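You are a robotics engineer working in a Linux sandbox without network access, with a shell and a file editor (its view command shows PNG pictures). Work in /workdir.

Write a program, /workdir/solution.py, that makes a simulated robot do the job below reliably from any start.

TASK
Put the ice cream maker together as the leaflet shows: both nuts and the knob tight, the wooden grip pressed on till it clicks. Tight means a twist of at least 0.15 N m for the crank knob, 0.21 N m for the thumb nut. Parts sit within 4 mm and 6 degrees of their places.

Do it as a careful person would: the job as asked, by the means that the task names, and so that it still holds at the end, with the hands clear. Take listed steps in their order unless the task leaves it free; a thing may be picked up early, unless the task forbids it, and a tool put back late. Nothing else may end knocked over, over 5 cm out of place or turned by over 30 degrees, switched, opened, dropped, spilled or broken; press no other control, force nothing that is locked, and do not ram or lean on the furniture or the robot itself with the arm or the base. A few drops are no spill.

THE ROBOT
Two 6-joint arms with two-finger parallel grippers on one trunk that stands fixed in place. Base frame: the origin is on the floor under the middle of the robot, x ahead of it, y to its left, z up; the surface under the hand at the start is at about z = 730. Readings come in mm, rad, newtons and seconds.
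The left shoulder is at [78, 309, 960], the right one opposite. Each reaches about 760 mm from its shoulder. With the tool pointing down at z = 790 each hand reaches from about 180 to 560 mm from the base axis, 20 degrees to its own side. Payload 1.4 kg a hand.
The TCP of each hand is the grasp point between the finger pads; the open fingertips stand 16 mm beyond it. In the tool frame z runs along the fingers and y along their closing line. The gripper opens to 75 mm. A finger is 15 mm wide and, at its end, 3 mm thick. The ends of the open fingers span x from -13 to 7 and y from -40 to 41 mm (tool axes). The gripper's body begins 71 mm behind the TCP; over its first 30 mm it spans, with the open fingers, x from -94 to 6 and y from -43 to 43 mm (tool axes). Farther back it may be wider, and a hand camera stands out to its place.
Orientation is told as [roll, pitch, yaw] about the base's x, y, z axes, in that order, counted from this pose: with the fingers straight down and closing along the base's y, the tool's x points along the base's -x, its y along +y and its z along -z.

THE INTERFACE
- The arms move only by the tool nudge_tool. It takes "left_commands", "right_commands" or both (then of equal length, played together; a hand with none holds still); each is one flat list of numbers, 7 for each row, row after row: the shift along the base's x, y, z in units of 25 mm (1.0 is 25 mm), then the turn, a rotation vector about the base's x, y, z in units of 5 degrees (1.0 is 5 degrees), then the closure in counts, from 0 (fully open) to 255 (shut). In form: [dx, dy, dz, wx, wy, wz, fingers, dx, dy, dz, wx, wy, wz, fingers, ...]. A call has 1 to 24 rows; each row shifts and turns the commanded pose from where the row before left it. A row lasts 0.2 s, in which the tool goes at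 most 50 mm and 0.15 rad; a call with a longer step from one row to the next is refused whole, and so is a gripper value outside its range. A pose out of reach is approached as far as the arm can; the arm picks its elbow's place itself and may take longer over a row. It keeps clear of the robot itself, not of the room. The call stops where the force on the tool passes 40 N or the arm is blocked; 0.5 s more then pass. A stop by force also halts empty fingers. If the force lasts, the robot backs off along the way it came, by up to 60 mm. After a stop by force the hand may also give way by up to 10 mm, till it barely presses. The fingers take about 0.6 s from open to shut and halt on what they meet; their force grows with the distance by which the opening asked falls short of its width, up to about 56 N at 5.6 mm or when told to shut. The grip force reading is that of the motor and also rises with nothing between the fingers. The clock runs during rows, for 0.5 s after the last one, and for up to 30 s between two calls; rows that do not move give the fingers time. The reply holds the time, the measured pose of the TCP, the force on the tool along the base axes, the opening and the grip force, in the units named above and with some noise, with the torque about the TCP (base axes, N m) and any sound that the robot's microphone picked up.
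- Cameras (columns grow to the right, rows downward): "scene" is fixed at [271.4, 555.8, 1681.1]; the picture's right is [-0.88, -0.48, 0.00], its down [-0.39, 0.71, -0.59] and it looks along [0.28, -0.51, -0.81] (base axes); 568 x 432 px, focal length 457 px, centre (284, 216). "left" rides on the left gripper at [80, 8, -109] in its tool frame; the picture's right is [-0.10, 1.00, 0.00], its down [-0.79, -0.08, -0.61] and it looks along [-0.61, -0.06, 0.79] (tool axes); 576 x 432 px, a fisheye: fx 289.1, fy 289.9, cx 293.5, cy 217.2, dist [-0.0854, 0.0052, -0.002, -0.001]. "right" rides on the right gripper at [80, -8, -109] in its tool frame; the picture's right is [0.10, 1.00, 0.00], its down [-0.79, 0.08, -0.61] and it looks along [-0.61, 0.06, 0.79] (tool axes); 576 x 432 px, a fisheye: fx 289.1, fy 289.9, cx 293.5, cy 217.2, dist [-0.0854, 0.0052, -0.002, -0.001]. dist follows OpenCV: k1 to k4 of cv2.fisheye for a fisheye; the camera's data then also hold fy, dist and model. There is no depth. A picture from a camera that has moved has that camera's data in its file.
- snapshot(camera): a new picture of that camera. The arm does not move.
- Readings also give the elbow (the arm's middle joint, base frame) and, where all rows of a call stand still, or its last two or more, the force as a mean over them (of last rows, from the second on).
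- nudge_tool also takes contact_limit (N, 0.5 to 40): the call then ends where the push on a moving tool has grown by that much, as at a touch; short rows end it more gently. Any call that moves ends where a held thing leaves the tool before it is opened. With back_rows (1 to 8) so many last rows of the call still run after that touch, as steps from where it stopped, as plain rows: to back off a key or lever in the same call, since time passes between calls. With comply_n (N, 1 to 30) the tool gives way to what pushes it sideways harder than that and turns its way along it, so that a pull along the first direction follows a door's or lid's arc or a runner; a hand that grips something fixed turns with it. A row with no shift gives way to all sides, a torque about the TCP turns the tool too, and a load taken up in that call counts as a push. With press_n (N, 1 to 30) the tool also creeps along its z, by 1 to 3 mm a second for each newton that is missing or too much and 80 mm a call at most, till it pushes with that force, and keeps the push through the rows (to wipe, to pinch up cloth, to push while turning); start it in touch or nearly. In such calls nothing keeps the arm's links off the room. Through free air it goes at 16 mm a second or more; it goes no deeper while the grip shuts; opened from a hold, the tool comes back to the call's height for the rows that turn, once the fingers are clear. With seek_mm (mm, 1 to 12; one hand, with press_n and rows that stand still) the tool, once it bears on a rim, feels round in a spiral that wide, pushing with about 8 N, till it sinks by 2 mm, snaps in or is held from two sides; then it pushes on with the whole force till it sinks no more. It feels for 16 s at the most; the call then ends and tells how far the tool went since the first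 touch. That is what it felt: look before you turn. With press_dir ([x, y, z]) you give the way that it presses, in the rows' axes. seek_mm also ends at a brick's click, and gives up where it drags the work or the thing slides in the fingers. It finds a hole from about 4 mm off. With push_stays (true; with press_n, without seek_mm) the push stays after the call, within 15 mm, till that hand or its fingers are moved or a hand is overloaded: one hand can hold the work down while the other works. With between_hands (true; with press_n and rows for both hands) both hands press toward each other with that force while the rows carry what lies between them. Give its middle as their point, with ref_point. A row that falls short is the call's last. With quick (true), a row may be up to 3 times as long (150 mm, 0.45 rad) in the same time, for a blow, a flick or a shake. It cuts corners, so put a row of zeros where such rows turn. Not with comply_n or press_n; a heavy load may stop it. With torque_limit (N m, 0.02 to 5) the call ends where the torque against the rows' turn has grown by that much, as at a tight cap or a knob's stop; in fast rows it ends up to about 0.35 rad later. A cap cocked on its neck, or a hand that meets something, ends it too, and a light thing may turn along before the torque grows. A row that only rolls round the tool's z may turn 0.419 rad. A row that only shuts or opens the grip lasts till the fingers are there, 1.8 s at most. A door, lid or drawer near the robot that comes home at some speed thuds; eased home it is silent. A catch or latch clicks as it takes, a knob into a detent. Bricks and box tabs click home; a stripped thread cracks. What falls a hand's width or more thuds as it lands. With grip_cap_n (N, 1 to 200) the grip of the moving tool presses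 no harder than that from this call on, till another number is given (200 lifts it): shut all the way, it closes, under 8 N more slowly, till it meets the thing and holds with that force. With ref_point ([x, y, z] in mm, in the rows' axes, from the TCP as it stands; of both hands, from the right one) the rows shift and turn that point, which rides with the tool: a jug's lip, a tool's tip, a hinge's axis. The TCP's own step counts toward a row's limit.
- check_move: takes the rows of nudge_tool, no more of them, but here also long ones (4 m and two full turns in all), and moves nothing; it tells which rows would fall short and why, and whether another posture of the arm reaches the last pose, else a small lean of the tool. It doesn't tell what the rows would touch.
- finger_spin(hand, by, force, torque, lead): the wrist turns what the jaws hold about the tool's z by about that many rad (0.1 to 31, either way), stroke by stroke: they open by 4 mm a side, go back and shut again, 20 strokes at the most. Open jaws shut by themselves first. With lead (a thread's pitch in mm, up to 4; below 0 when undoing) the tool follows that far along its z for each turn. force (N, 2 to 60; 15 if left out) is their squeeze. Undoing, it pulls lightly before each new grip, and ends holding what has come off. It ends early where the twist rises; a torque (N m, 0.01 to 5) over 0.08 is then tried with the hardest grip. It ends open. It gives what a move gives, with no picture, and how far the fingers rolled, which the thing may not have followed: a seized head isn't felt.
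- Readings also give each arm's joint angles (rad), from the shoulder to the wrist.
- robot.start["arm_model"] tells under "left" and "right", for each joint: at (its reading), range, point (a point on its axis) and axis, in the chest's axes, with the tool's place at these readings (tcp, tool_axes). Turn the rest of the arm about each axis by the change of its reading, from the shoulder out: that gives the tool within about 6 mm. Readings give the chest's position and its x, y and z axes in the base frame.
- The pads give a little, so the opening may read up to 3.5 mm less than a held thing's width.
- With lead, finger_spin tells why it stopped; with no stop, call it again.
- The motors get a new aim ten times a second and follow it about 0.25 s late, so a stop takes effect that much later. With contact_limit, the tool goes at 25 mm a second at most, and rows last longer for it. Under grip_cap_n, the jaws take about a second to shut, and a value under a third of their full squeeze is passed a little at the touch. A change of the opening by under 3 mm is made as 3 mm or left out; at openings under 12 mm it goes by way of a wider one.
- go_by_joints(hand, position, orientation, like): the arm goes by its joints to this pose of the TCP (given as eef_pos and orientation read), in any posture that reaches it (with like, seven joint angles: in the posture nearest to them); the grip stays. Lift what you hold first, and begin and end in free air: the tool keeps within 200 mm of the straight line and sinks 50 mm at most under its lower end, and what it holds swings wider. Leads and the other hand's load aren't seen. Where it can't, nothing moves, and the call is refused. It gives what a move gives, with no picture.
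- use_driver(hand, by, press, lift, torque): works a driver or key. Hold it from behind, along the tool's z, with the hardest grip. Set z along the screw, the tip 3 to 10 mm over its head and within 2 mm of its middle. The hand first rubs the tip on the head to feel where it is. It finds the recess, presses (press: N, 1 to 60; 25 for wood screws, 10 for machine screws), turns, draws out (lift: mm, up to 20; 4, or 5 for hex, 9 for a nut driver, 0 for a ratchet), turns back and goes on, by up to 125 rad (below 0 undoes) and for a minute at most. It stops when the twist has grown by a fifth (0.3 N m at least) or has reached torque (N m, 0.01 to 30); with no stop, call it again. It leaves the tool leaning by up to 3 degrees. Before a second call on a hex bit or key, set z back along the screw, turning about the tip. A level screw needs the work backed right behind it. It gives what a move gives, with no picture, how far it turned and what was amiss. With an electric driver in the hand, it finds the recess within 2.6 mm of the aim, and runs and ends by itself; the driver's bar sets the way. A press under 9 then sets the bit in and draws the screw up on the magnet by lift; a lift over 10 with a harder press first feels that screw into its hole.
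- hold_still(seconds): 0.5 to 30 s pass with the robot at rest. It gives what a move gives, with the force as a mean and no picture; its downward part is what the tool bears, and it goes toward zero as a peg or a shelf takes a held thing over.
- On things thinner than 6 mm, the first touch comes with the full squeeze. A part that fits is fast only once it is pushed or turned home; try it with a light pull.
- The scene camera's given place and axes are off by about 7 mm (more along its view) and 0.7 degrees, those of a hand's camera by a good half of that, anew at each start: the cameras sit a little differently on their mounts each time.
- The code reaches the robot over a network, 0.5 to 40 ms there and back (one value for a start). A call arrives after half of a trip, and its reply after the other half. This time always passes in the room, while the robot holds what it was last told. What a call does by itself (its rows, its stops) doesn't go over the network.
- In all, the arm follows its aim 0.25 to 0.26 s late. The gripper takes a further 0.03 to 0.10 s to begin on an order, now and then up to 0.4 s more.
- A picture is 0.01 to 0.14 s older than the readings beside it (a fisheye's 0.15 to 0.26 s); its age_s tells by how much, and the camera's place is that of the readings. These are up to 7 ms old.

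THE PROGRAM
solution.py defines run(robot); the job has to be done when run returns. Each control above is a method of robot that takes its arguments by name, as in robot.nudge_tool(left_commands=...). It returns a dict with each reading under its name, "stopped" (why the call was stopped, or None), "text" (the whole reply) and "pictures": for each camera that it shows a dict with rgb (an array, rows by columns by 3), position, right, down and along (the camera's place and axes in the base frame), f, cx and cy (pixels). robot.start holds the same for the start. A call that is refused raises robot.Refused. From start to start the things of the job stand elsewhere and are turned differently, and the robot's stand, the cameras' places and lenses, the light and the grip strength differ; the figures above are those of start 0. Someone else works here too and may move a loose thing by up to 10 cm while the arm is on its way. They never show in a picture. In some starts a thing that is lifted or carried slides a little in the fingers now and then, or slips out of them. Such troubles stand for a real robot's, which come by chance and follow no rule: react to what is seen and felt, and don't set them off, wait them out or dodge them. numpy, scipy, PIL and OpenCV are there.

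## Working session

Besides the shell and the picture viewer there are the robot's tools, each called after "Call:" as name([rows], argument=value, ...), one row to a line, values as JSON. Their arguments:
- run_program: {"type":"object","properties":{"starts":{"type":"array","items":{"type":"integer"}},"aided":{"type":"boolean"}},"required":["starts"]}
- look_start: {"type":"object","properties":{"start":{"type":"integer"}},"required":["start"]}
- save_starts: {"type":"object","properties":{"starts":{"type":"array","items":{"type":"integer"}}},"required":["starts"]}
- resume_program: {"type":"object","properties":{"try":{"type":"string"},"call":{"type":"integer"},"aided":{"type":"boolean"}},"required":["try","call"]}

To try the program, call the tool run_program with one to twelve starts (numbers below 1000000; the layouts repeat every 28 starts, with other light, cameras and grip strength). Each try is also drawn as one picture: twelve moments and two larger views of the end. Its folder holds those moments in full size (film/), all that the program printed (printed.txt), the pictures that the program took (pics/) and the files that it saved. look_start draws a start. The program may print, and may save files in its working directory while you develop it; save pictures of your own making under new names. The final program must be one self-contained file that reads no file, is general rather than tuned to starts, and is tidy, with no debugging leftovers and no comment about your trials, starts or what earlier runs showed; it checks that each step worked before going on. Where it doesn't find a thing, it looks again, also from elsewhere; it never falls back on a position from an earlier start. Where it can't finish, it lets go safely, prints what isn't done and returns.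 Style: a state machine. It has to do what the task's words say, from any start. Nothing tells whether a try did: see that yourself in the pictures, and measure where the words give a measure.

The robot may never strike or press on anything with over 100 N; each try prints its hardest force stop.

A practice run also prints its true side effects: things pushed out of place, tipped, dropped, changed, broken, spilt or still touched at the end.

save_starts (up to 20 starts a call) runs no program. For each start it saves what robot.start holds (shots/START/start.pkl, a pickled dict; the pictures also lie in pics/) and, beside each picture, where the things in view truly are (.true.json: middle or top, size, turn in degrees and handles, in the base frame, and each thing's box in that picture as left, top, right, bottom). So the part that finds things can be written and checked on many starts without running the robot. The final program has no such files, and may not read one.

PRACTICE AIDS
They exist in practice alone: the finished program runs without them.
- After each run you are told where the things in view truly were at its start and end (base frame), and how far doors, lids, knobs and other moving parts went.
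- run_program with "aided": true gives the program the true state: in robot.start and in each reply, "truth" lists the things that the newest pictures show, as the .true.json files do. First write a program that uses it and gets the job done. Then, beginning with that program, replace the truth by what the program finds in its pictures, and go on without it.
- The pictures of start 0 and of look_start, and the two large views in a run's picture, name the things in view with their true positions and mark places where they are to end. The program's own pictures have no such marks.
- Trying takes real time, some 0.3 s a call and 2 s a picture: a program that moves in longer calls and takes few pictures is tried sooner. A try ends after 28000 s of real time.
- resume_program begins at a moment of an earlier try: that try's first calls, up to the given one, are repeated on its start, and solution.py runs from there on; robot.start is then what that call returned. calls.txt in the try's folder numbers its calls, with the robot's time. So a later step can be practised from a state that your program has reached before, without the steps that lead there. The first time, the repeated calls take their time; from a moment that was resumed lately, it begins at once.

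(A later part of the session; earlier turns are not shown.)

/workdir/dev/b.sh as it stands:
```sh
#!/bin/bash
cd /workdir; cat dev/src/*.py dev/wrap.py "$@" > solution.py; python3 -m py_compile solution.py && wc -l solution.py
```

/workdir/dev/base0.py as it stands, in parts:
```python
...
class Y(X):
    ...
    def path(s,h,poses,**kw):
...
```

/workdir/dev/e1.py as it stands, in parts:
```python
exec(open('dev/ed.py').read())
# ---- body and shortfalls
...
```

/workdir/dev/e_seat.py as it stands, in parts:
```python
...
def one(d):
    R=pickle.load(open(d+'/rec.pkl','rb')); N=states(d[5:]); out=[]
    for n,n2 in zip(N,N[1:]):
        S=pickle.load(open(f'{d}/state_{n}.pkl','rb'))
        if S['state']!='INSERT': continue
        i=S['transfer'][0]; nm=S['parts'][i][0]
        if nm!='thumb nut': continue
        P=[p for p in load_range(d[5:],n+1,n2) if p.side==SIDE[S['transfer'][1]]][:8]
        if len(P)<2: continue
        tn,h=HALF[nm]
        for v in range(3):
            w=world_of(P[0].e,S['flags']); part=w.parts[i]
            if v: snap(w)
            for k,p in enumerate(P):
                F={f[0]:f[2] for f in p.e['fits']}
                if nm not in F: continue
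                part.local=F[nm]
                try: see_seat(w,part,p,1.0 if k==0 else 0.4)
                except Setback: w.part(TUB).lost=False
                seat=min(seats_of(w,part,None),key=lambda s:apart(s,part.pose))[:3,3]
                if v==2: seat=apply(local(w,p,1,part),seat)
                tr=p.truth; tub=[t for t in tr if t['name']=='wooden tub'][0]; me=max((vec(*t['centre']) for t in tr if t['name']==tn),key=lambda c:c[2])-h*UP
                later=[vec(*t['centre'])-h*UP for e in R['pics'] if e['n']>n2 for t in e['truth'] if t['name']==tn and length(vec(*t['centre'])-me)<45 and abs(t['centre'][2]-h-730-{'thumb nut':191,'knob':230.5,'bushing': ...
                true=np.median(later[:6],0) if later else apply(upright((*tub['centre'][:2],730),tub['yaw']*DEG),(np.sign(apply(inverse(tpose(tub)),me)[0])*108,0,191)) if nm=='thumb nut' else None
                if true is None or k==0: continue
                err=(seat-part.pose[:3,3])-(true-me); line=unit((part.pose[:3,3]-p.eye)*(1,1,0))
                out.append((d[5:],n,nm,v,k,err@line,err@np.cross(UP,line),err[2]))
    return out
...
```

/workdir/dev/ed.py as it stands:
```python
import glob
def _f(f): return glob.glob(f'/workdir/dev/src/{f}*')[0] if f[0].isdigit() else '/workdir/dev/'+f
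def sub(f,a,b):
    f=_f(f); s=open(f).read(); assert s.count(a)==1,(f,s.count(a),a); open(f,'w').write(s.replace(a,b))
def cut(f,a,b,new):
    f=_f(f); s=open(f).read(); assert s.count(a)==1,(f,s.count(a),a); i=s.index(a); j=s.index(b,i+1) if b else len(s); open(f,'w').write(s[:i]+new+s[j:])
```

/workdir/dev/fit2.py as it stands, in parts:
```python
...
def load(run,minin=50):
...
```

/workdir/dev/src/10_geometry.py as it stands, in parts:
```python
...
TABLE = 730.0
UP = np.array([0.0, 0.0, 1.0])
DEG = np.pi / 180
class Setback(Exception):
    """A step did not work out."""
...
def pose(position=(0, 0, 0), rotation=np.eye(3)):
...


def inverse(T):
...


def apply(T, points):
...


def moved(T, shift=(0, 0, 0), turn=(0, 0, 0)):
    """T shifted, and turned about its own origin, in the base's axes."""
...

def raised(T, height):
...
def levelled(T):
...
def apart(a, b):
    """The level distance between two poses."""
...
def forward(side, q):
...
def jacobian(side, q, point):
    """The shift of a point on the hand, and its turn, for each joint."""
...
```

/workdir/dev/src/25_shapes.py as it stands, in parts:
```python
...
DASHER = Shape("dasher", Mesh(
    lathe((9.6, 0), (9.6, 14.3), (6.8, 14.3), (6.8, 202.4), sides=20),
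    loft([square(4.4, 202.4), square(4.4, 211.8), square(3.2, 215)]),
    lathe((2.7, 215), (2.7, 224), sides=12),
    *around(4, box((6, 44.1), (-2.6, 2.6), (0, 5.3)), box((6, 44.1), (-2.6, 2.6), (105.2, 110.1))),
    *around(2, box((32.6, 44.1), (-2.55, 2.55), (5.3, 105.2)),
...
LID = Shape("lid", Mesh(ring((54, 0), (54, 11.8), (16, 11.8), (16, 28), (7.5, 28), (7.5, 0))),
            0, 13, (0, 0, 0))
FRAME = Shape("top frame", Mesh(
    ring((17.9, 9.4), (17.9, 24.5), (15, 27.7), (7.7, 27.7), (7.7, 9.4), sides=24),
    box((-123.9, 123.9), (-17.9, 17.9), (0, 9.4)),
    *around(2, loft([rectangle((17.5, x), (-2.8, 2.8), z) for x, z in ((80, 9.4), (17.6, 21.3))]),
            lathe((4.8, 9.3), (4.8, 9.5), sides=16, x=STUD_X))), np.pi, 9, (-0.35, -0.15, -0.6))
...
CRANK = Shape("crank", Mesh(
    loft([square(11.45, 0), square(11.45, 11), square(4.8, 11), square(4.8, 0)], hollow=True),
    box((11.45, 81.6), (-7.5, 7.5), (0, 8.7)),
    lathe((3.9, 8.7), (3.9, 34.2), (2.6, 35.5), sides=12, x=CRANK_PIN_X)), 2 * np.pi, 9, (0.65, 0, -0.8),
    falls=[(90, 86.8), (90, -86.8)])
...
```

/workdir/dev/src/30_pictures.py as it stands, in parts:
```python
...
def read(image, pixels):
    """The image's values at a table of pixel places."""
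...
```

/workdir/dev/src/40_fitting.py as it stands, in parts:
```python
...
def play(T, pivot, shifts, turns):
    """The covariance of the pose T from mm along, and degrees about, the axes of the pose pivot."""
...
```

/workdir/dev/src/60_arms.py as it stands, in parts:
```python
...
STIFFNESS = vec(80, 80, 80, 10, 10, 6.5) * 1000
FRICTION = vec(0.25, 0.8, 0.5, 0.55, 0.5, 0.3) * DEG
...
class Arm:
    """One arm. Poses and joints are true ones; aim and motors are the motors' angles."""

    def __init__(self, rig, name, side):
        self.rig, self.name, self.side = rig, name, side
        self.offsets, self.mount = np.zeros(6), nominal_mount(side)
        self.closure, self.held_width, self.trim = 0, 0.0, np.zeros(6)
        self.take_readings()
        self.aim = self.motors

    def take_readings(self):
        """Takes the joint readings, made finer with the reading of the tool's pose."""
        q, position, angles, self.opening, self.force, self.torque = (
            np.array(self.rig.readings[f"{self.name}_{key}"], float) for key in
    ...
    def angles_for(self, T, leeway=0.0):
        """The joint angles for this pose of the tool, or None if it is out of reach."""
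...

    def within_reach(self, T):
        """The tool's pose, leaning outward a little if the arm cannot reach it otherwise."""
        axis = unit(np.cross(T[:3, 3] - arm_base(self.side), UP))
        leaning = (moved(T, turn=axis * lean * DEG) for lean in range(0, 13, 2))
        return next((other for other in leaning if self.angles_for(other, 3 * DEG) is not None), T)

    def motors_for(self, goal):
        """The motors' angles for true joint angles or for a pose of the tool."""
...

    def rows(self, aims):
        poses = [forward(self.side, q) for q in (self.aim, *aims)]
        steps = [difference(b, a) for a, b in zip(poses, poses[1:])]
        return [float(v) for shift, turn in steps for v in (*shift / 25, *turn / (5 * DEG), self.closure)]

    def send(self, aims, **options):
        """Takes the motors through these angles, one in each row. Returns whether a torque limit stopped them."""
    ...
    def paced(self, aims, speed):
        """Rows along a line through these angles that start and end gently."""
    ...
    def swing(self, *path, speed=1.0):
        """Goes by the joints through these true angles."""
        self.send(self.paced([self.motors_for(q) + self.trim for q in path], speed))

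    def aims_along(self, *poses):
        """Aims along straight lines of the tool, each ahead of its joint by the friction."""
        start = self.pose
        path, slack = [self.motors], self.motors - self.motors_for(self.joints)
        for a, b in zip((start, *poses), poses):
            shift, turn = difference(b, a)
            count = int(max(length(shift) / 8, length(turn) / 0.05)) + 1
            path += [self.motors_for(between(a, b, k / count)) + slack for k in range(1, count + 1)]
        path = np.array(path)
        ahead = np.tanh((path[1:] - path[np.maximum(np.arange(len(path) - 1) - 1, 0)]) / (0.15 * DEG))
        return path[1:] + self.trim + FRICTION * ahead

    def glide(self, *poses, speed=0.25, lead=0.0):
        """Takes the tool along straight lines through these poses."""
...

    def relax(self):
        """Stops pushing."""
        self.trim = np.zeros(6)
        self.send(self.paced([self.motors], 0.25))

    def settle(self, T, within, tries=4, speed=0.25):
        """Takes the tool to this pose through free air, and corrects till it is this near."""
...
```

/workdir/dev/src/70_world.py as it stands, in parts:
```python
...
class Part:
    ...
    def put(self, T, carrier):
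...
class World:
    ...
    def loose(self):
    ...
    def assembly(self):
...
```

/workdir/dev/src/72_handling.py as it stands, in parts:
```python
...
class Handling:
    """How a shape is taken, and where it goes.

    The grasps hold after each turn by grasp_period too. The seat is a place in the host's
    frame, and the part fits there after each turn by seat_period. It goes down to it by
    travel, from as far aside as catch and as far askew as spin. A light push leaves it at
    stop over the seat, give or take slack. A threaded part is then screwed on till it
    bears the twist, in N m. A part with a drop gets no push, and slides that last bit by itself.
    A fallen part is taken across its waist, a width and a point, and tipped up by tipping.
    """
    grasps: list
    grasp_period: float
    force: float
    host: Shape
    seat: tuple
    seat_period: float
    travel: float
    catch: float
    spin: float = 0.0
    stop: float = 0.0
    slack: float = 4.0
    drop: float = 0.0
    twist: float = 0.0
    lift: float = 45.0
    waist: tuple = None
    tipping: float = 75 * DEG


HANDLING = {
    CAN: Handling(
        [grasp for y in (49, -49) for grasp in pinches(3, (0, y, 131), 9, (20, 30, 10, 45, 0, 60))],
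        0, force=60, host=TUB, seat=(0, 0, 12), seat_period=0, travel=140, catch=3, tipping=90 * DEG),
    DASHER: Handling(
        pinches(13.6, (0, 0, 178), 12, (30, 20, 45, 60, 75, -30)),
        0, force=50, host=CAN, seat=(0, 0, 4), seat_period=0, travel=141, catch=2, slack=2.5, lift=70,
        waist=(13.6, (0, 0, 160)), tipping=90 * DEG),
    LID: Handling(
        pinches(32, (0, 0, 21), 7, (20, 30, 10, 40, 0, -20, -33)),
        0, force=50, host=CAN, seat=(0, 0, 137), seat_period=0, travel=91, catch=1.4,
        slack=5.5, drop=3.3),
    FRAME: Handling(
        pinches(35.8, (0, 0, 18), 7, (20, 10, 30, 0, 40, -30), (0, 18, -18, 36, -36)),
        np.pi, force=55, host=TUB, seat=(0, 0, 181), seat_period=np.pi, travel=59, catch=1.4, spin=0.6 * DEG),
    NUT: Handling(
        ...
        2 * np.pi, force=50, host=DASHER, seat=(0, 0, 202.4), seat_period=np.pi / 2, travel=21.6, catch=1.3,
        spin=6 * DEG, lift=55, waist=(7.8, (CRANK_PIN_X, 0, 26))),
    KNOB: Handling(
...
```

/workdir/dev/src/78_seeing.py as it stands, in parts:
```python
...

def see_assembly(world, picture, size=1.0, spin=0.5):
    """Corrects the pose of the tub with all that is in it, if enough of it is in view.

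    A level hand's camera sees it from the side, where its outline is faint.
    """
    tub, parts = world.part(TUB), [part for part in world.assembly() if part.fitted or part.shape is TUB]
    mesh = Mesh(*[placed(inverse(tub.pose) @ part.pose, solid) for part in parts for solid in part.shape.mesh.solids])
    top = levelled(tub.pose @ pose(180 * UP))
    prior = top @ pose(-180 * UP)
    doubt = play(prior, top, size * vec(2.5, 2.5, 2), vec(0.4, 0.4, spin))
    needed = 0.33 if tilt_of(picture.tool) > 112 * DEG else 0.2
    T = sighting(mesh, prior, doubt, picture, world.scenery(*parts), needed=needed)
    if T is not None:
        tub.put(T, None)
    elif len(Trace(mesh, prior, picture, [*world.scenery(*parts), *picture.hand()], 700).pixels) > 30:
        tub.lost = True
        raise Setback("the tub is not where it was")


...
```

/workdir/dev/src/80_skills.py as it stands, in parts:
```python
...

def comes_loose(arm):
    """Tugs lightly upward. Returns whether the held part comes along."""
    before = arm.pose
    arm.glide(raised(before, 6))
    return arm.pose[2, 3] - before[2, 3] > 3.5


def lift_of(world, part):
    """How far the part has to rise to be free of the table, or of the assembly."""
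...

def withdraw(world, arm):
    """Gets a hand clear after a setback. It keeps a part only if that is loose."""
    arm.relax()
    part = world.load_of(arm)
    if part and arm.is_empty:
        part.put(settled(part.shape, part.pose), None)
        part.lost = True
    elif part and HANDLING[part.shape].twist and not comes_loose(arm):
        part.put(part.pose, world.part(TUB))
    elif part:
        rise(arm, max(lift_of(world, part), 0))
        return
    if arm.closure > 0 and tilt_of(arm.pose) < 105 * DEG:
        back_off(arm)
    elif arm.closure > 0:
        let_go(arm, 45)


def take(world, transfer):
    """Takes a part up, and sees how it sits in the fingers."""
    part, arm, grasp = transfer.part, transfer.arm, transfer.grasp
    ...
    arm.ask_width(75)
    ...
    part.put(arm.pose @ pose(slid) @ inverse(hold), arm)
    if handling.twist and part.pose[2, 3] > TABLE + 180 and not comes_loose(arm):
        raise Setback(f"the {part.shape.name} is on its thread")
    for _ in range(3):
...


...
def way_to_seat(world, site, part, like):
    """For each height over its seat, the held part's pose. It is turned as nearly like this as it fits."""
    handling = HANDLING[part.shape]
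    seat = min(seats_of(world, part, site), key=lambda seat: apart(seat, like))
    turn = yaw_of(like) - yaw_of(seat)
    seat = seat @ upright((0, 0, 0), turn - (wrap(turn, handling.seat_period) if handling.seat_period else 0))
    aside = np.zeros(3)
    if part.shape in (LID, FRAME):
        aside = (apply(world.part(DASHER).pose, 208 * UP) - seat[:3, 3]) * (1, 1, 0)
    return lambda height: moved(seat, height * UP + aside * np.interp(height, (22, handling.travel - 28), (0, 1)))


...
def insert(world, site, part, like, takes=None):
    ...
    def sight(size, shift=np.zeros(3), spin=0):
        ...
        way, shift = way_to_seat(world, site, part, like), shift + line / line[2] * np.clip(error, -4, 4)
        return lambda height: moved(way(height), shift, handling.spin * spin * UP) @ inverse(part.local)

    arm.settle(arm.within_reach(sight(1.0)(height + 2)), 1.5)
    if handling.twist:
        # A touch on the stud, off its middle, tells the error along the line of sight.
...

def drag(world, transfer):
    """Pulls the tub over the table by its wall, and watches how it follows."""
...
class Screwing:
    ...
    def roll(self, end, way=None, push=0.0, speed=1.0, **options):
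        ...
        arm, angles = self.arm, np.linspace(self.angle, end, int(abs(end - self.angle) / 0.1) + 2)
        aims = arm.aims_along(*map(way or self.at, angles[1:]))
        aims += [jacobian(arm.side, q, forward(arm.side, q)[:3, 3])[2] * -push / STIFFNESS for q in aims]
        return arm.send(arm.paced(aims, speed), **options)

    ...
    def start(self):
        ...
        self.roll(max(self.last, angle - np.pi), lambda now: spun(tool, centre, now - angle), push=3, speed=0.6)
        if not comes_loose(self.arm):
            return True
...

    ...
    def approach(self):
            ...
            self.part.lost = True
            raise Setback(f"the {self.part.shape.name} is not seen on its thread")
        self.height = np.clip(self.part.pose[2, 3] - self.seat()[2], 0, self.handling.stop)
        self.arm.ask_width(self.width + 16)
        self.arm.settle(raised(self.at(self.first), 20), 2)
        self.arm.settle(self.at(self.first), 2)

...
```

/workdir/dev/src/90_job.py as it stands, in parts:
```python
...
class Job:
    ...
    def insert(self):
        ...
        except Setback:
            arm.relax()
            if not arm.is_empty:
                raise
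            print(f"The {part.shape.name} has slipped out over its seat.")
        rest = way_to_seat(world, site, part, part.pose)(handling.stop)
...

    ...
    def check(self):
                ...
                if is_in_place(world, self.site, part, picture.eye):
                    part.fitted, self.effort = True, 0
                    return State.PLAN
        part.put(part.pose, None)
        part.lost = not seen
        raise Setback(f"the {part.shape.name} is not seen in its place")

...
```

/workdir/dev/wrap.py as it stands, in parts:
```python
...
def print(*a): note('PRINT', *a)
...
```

```bash
cd /workdir && python3 - <<'E'
exec(open('dev/ed.py').read())
sub('e_seat.py',"""and abs(t['centre'][2]-h-730-{'thumb nut':191,'knob':230.5,'bushing':208.5}[nm])<1.2]""","""and 'start26' not in d]""")
sub('e_seat.py',"true=np.median(later[:6],0) if later else","true=np.r_[np.mean(later[:2],0)[:2],730+{'thumb nut':191,'knob':230.5,'bushing':208.5}[nm]] if later else")
E
time python3 dev/e_seat.py; python3 - <<'E'
import pickle,numpy as np
np.set_printoptions(precision=1,suppress=True,linewidth=200)
O=pickle.load(open('/tmp/e_seat.pkl','rb'))
for k in sorted({o[:2] for o in O}):
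    M=[np.mean([o[5:] for o in O if o[:2]==k and o[3]==v][-3:],0) for v in range(3)]
    if max(np.hypot(*m[:2]) for m in M)>1.8: print(k,*M,sum(o[:2]==k and o[3]==0 for o in O))
E
```

```text
thumb nut 0 36 mean [ 0.19 -0.33 -0.38] sd [0.97 1.15 0.73] worst [2.82 3.12 3.2  3.36]
thumb nut 1 36 mean [ 0.35  0.18 -0.27] sd [0.88 0.77 0.68] worst [1.78 1.95 2.26 2.88]
thumb nut 2 36 mean [ 0.31  0.21 -0.27] sd [1.02 0.8  0.55] worst [2.   2.12 2.52 2.54]
('044_start11', 448) [-2.5  0.4  1.4] [-1.3 -0.3 -0.6] [-0.9 -0.6  0.1] 2
('044_start5', 902) [ 1.2  1.3 -1.4] [ 1.4  0.7 -0.3] [ 1.9  0.4 -0.5] 2
('044_start9', 420) [-0.8  0.4  0.2] [-0.5  1.1  0.8] [-0.9  1.6  0.6] 2
('050_start12', 395) [-2.5  1.1  2.2] [-1.5  0.9  1.2] [-1.8  1.2  1.1] 2
('050_start12', 575) [ 0.7 -2.7 -1.2] [ 0.4 -0.5 -0.5] [-0.6 -0.6 -0.2] 4
('050_start13', 350) [ 2.1 -0.  -0.8] [ 2.3  0.1 -0.4] [ 2.5  0.1 -0.5] 3
('050_start16', 604) [ 2.1 -0.4 -1. ] [ 2.1  0.5 -1.3] [ 1.8  0.5 -1.2] 6
('050_start18', 547) [ 0.2 -2.  -0.6] [ 0.1 -1.2 -0.5] [ 0.1 -1.1 -0.5] 2
('052_start21', 369) [ 1.1 -0.8 -0.7] [1.  0.  0.5] [ 2.  -0.2 -0. ] 2
('052_start23', 587) [ 0.7  0.9 -0.9] [0.5 1.7 0.2] [ 0.4  1.9 -0.2] 4
('052_start24', 690) [-0.2  1.4 -1.1] [ 0.3  1.9 -0.9] [ 0.4  1.8 -0.5] 2
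('052_start26', 762) [ 0.9 -3.9 -0.8] [0.7 0.6 0. ] [ 1.2  0.6 -0.2] 7
('052_start26', 1573) [-0.1 -5.1 -0.6] [ 0.   0.2 -0.3] [ 0.6  0.1 -0.4] 7
real	1m15.853s
user	2m29.182s
sys	0m0.777s
```

```bash
cd /workdir && cp -r dev/src dev/src_052 && python3 - <<'E'
exec(open('dev/ed.py').read())
# load feed-forward
sub('60','''    """One arm. Poses and joints are true ones; aim and motors are the motors' angles."""
''','''    """One arm. Poses and joints are true ones; aim and motors are the motors' angles.

    Its aim leads the motors by the trim that it has learnt, and by what the weight of its load takes.
    """
''')
sub('60','self.closure, self.held_width, self.trim = 0, 0.0, np.zeros(6)','self.closure, self.held_width, self.weight, self.trim = 0, 0.0, 0.0, np.zeros(6)')
sub('60','''    def within_reach(self, T):''','''    def within_reach(self, T, leeway=3 * DEG):''')
sub('60','self.angles_for(other, 3 * DEG) is not None','self.angles_for(other, leeway) is not None')
sub('60','''    def rows(self, aims):''','''    def lifting(self, aims, force):
        """These aims, led so that the tool pulls upward with this force."""
        return [q + jacobian(self.side, q, forward(self.side, q)[:3, 3])[2] * force / STIFFNESS for q in aims]

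    def rows(self, aims):''')
sub('60','''        self.send(self.paced([self.motors_for(q) + self.trim for q in path], speed))''','''        self.send(self.paced(self.lifting([self.motors_for(q) + self.trim for q in path], self.weight), speed))''')
sub('60','''        return path[1:] + self.trim + FRICTION * ahead''','''        return np.array(self.lifting(path[1:] + self.trim + FRICTION * ahead, self.weight))''')
sub('60','''    def relax(self):
        """Stops pushing."""
        self.trim = np.zeros(6)
        self.send(self.paced([self.motors], 0.25))''','''    def relax(self, weight=0.0):
        """Stops pushing, and bears this weight only."""
        self.trim, self.weight = np.zeros(6), weight
        self.send(self.paced(self.lifting([self.motors], weight), 0.25))''')
sub('80','''        aims = arm.aims_along(*map(way or self.at, angles[1:]))
        aims += [jacobian(arm.side, q, forward(arm.side, q)[:3, 3])[2] * -push / STIFFNESS for q in aims]
''','''        aims = arm.lifting(arm.aims_along(*map(way or self.at, angles[1:])), -push)
''')
sub('72','''    How a shape is taken''' if 0 else '''    A fallen part is taken across its waist, a width and a point, and tipped up by tipping.
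''','''    A fallen part is taken across its waist, a width and a point, and tipped up by tipping.
    The grip's force and the part's weight are in N.
''')
sub('72','''    lift: float = 45.0
''','''    lift: float = 45.0
    weight: float = 0.0
''')
sub('72','travel=140, catch=3, tipping=90 * DEG),','travel=140, catch=3, weight=2.3,\n        tipping=90 * DEG),')
sub('72','''        waist=(13.6, (0, 0, 160)), tipping=90 * DEG),''','''        weight=1.7, waist=(13.6, (0, 0, 160)), tipping=90 * DEG),''')
sub('72','slack=5.5, drop=3.3),','slack=5.5, drop=3.3, weight=0.8),')
sub('72','catch=1.4, spin=0.6 * DEG),','catch=1.4,\n        spin=0.6 * DEG, weight=3.2),')
sub('72','spin=6 * DEG, lift=55, waist','spin=6 * DEG, lift=55, weight=0.7, waist')
# threads
sub('80','''def comes_loose(arm):
    """Tugs lightly upward. Returns whether the held part comes along."""
    before = arm.pose
    arm.glide(raised(before, 6))''','''def comes_loose(arm, tug):
    """Tugs upward by this much. Returns whether the held part comes along."""
    before = arm.pose
    arm.glide(raised(before, tug))''')
sub('80','''def withdraw(world, arm):
    """Gets a hand clear after a setback. It keeps a part only if that is loose."""
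    arm.relax()
''','''def is_threaded(world, part):
    """Whether a held part is no higher than the tip of its thread, and withstands a tug."""
    is_low = part.pose[2, 3] > TABLE + 180 and lift_of(world, part) > 19
    return HANDLING[part.shape].twist and is_low and not comes_loose(part.carrier, 9)


def withdraw(world, arm):
    """Gets a hand clear after a setback. It keeps a part only if that is loose."""
    arm.relax(0 if arm.is_empty else arm.weight)
''')
sub('80','elif part and HANDLING[part.shape].twist and not comes_loose(arm):','elif part and is_threaded(world, part):')
sub('80','''    if handling.twist and part.pose[2, 3] > TABLE + 180 and not comes_loose(arm):
''','''    arm.weight = handling.weight
    if is_threaded(world, part):
''')
sub('80','if not comes_loose(self.arm):','if not comes_loose(self.arm, 6):')
sub('80','''            raise Setback(f"the {self.part.shape.name} is not seen on its thread")
''','''            raise Setback(f"the {self.part.shape.name} is not seen on its thread")
        if apart(self.part.pose, pose(self.seat())) > 4.5:
            self.part.put(self.part.pose, None)
            raise Setback(f"the {self.part.shape.name} lies beside its thread")
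''')
sub('90','''            arm.relax()
            if not arm.is_empty:
                raise
''','''            arm.relax(arm.weight)
            if not arm.is_empty:
                raise
''')
# seats
sub('80','''        aside = (apply(world.part(DASHER).pose, 208 * UP) - seat[:3, 3]) * (1, 1, 0)
''','''        shaft = apply(world.part(DASHER).pose, 208 * UP) if part.shape is LID else world.part(LID).pose[:3, 3]
        aside = (shaft - seat[:3, 3]) * (1, 1, 0)
''')
sub('80','''    """For each height over its seat, the held part's pose. It is turned as nearly like this as it fits."""
''','''    """For each height over its seat, the held part's pose. It is turned as nearly like this as it fits.

    The lid and the frame first go over the dasher's shaft, which may stand aside.
    """
''')
sub('80','''        return lambda height: moved(way(height), shift, handling.spin * spin * UP) @ inverse(part.local)

    arm.settle(arm.within_reach(sight(1.0)(height + 2)), 1.5)
''','''        turn, hold = handling.spin * spin * UP, inverse(part.local)
        return lambda height: arm.within_reach(moved(way(height), shift, turn) @ hold, 0.3 * DEG)

    arm.settle(sight(1.0)(height + 2), 1.5)
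''')
sub('80','''def drag(world, transfer):''','''def align_assembly(world, site):
    """Once the frame holds the parts together, their seats tell their places better than a picture."""
    tub, *parts = world.assembly()
    tub.put(standing(tub), None)
    for part in parts:
        if part.fitted and part.shape is not CRANK:
            part.put(way_to_seat(world, site, part, part.pose)(0), tub)


def drag(world, transfer):''')
sub('78','''def see_assembly(world''','''def standing(tub):
    """The tub's pose, set upright about its top."""
    return levelled(tub.pose @ pose(180 * UP)) @ pose(-180 * UP)


def see_assembly(world''')
sub('78','''    top = levelled(tub.pose @ pose(180 * UP))
    prior = top @ pose(-180 * UP)
    doubt = play(prior, top, size''','''    prior = standing(tub)
    doubt = play(prior, raised(prior, 180), size''')
sub('90','''                    part.fitted, self.effort = True, 0
''','''                    part.fitted, self.effort = True, 0
                    if world.part(FRAME).fitted:
                        align_assembly(world, self.site)
''')
E
grep -n "def apart" -A3 dev/src/10_geometry.py; grep -n "def levelled" -A4 dev/src/10_geometry.py;  grep -n "def raised" -A3 dev/src/10_geometry.py; grep -n "relax" dev/src/*.py; awk 'length>120{print FILENAME": "FNR": "length}' dev/src/*.py; bash dev/b.sh
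```

```text
146:def apart(a, b):
147-    """The level distance between two poses."""
148-    return length(a[:2, 3] - b[:2, 3])
149-
138:def levelled(T):
139-    return upright(T[:3, 3], yaw_of(T))
140-
141-
142-def tilt_of(T):
106:def raised(T, height):
107-    return moved(T, UP * height)
108-
109-
dev/src/60_arms.py:135:    def relax(self, weight=0.0):
dev/src/80_skills.py:82:    arm.relax()
dev/src/80_skills.py:90:    arm.relax()
dev/src/80_skills.py:119:    arm.relax(0 if arm.is_empty else arm.weight)
dev/src/80_skills.py:471:    arm.relax()
dev/src/90_job.py:134:            arm.relax(arm.weight)
dev/src/70_world.py: 162: 122
dev/src/75_plans.py: 62: 121
dev/src/90_job.py: 90: 126
dev/src/90_job.py: 110: 122
2675 solution.py
```

```bash
cd /workdir && ls dev dev/src && wc -l dev/src/*.py && cat dev/b.sh && ls runs | tail -5
```

```text
dev:
b.sh
base0.py
body.pkl
camlib.py
design.py
e1.py
e2.py
e3.py
e4.py
e5.py
e_seat.py
ed.py
fit1.py
fit2.py
g_all.py
g_finger.py
j.py
k0.py
kin.py
lib.py
m.py
mont.py
n.sh
p1.py
p2.py
p3.py
p4.py
p5.py
p6.py
sfm.py
src
src_052
t.py
t1.py
t2.py
tries.py
wrap.py
x1.py
x2.py
x3.py
x_body.py
x_common.py
x_survey.py
x_topple.py
x_until.py

dev/src:
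10_geometry.py
20_meshes.py
25_shapes.py
30_pictures.py
40_fitting.py
50_calibration.py
55_finding.py
60_arms.py
70_world.py
72_handling.py
75_plans.py
78_seeing.py
80_skills.py
90_job.py
   243 dev/src/10_geometry.py
   103 dev/src/20_meshes.py
    96 dev/src/25_shapes.py
   109 dev/src/30_pictures.py
   113 dev/src/40_fitting.py
   121 dev/src/50_calibration.py
   103 dev/src/55_finding.py
   191 dev/src/60_arms.py
   273 dev/src/70_world.py
   127 dev/src/72_handling.py
   284 dev/src/75_plans.py
   106 dev/src/78_seeing.py
   476 dev/src/80_skills.py
   198 dev/src/90_job.py
  2543 total
#!/bin/bash
cd /workdir; cat dev/src/*.py dev/wrap.py "$@" > solution.py; python3 -m py_compile solution.py && wc -l solution.py
052_start21
052_start23
052_start24
052_start26
052_start27
```

```bash
cd /workdir && cat dev/src/90_job.py
```

```text
# --------------------------------------------------------------------- job

ORDER = [CAN, DASHER, LID, FRAME, NUT, NUT, BUSHING, CRANK, KNOB, GRIP]
PATIENCE, STEP_EFFORT = 15, 0.25


class State(Enum):
    SURVEY = auto()
    SEARCH = auto()
    INSPECT = auto()
    PLAN = auto()
    DRAG = auto()
    FETCH = auto()
    PUT_DOWN = auto()
    INSERT = auto()
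    SCREW = auto()
    PRESS = auto()
    CHECK = auto()
    RECOVER = auto()
    FINISH = auto()
    END = auto()


class Job:
    """The state machine. Each state is the method of its name, which returns the next state.

    The effort counts the setbacks and the steps since a part was last fitted.
    """

    def __init__(self, robot):
        self.rig = Rig(robot)
        self.world = World(self.rig)
        self.site = self.transfer = self.part = None
        self.effort = self.vain_sweeps = 0

    def run(self, state=State.SURVEY):
        while state is not State.END:
            try:
                state = getattr(self, state.name.lower())()
            except Setback as setback:
                print(f"Setback: {setback}.")
                self.effort += 1
                state = State.RECOVER if self.effort < PATIENCE else State.FINISH

    def survey(self):
        world = self.world
        pictures = sweep(world, int(self.effort))
        corrections, world.clutter = calibrate(pictures)
        for arm in self.rig.arms:
            arm.offsets, arm.mount = corrections[arm.side]
        world.find_table(pictures)
        world.parts = [Part(shape, lying(shape, world.table), lost=True) for shape in (TUB, *ORDER)]
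        world.find_parts(pictures)
        world.level_on_parts(pictures)
        return State.PLAN

    def search(self):
        pictures = sweep(self.world, self.vain_sweeps)
        self.world.miss_parts(pictures)
        self.world.find_parts(pictures, after_fall=True)
        for part in self.world.parts:
            if part.lost:
                part.false_finds.clear()
                self.vain_sweeps += 1
                raise Setback(f"the {part.shape.name} is not found")
        return State.PLAN

    def inspect(self):
        see_stance(self.world, self.part, list(views(self.world, self.part.middle)))
        return State.PLAN

    def plan(self):
        world = self.world
        waiting = [part for part in world.parts if part.shape is not TUB and not part.fitted]
        self.effort += STEP_EFFORT
        if not waiting or self.effort > PATIENCE:
            return State.FINISH
        held = next(filter(None, map(world.load_of, self.rig.arms)), None)
        if held:
            return self.begin(plan_putting_down(world, held), State.PUT_DOWN)
        if any(part.lost for part in world.parts):
            return State.SEARCH
        for self.part in waiting:
            if self.part.unsure:
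                return State.INSPECT
        tub = world.part(TUB)
        if self.site is None or not self.site.reached or apart(self.site.pose, tub.pose) > 15:
            self.site = site_as_it_stands(world) or (self.site if self.site and not self.site.reached else choose_site(world))
        if not self.site.reached:
            transfer = plan_bringing_tub(world, self.site)
            return self.begin(transfer, State.DRAG if transfer and transfer.part is tub else State.FETCH)
        for self.part in waiting:
            if self.part.carrier is tub:
                return self.fastening()
        shape = min((part.shape for part in waiting), key=ORDER.index)
        transfers = (plan_fitting(world, self.site, part) for part in waiting if part.shape is shape)
        return self.begin(max(filter(None, transfers), key=lambda transfer: transfer.seats, default=None), State.FETCH)

    def begin(self, transfer, state):
        if transfer is None:
            raise Setback("no way is found to go on")
        self.transfer, self.part = transfer, transfer.part
        park(self.world, self.rig.other(transfer.arm))
        return state

    def fastening(self):
        """The state that follows once the part is set on the assembly."""
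        return State.SCREW if HANDLING[self.part.shape].twist else State.PRESS if self.part.shape is GRIP else State.CHECK

    def drag(self):
        drag(self.world, self.transfer)
        return State.PLAN

    def fetch(self):
        take(self.world, self.transfer)
        return State.INSERT if self.transfer.seats else State.PUT_DOWN

    def put_down(self):
        put_down(self.world, self.part, self.transfer.end)
        return State.PLAN

    def insert(self):
        world, site, part, arm, end = self.world, self.site, self.part, self.transfer.arm, self.transfer.end
        handling, self.rig.heard = HANDLING[part.shape], ""
        screwing = Screwing(world, site, part, end) if handling.twist else None
        if screwing:
            end = upright(end[:3, 3], yaw_of(screwing.at(screwing.first - 5 * DEG) @ part.local))
        travel(world, arm, raised(end @ inverse(part.local), handling.travel + 25))
        try:
            insert(world, site, part, end, screwing and screwing.start)
        except Setback:
            arm.relax(arm.weight)
            if not arm.is_empty:
                raise
            print(f"The {part.shape.name} has slipped out over its seat.")
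        rest = way_to_seat(world, site, part, part.pose)(handling.stop)
        part.put(rest @ DROOP if part.shape is CRANK else rest, world.part(TUB))
        let_go(arm, 50 if part.shape is CAN else max(40, TABLE + 255 + FINGERTIP - arm.pose[2, 3]))
        return self.fastening()

    def screw(self):
        world, part = self.world, self.part
        screwing = Screwing(world, self.site, part, part.pose)
        screwing.approach()
        screwing.run_down()
        part.put(upright(screwing.seat()), part.carrier)
        let_go(screwing.arm, 45)
        if part.shape is KNOB:
            free_crank(world, screwing.other)
        return State.CHECK

    def press(self):
        press_grip(self.world, self.part)
        return State.CHECK

    def check(self):
        world, part, seen = self.world, self.part, False
        for picture in views(world, raised(part.pose, part.shape.level)[:3, 3]):
            see_assembly(world, picture)
            if see_on_tub(world, part, picture, heights=np.arange(8, HANDLING[part.shape].travel, 8)):
                seen = True
                if is_in_place(world, self.site, part, picture.eye):
                    part.fitted, self.effort = True, 0
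                    if world.part(FRAME).fitted:
                        align_assembly(world, self.site)
                    return State.PLAN
        part.put(part.pose, None)
        part.lost = not seen
        raise Setback(f"the {part.shape.name} is not seen in its place")

    def recover(self):
        for arm in self.rig.arms:
            withdraw(self.world, arm)
        return State.SURVEY if self.world.table is None else State.PLAN

    def finish(self):
        """Lets go of everything, takes the hands away, and tells what is not done."""
        world = self.world
        for arm in self.rig.arms:
            with suppress(Setback):
                withdraw(world, arm)
            with suppress(Setback):
                transfer = world.load_of(arm) and plan_putting_down(world, world.load_of(arm))
                if transfer:
                    put_down(world, transfer.part, transfer.end)
        for arm in self.rig.arms:
            with suppress(Setback):
                park(world, arm)
        undone = ORDER[sum(part.fitted for part in world.parts):]
        if undone:
            print("Not done:", ", ".join(shape.name for shape in undone))
        return State.END


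def run(robot):
    Job(robot).run()
```

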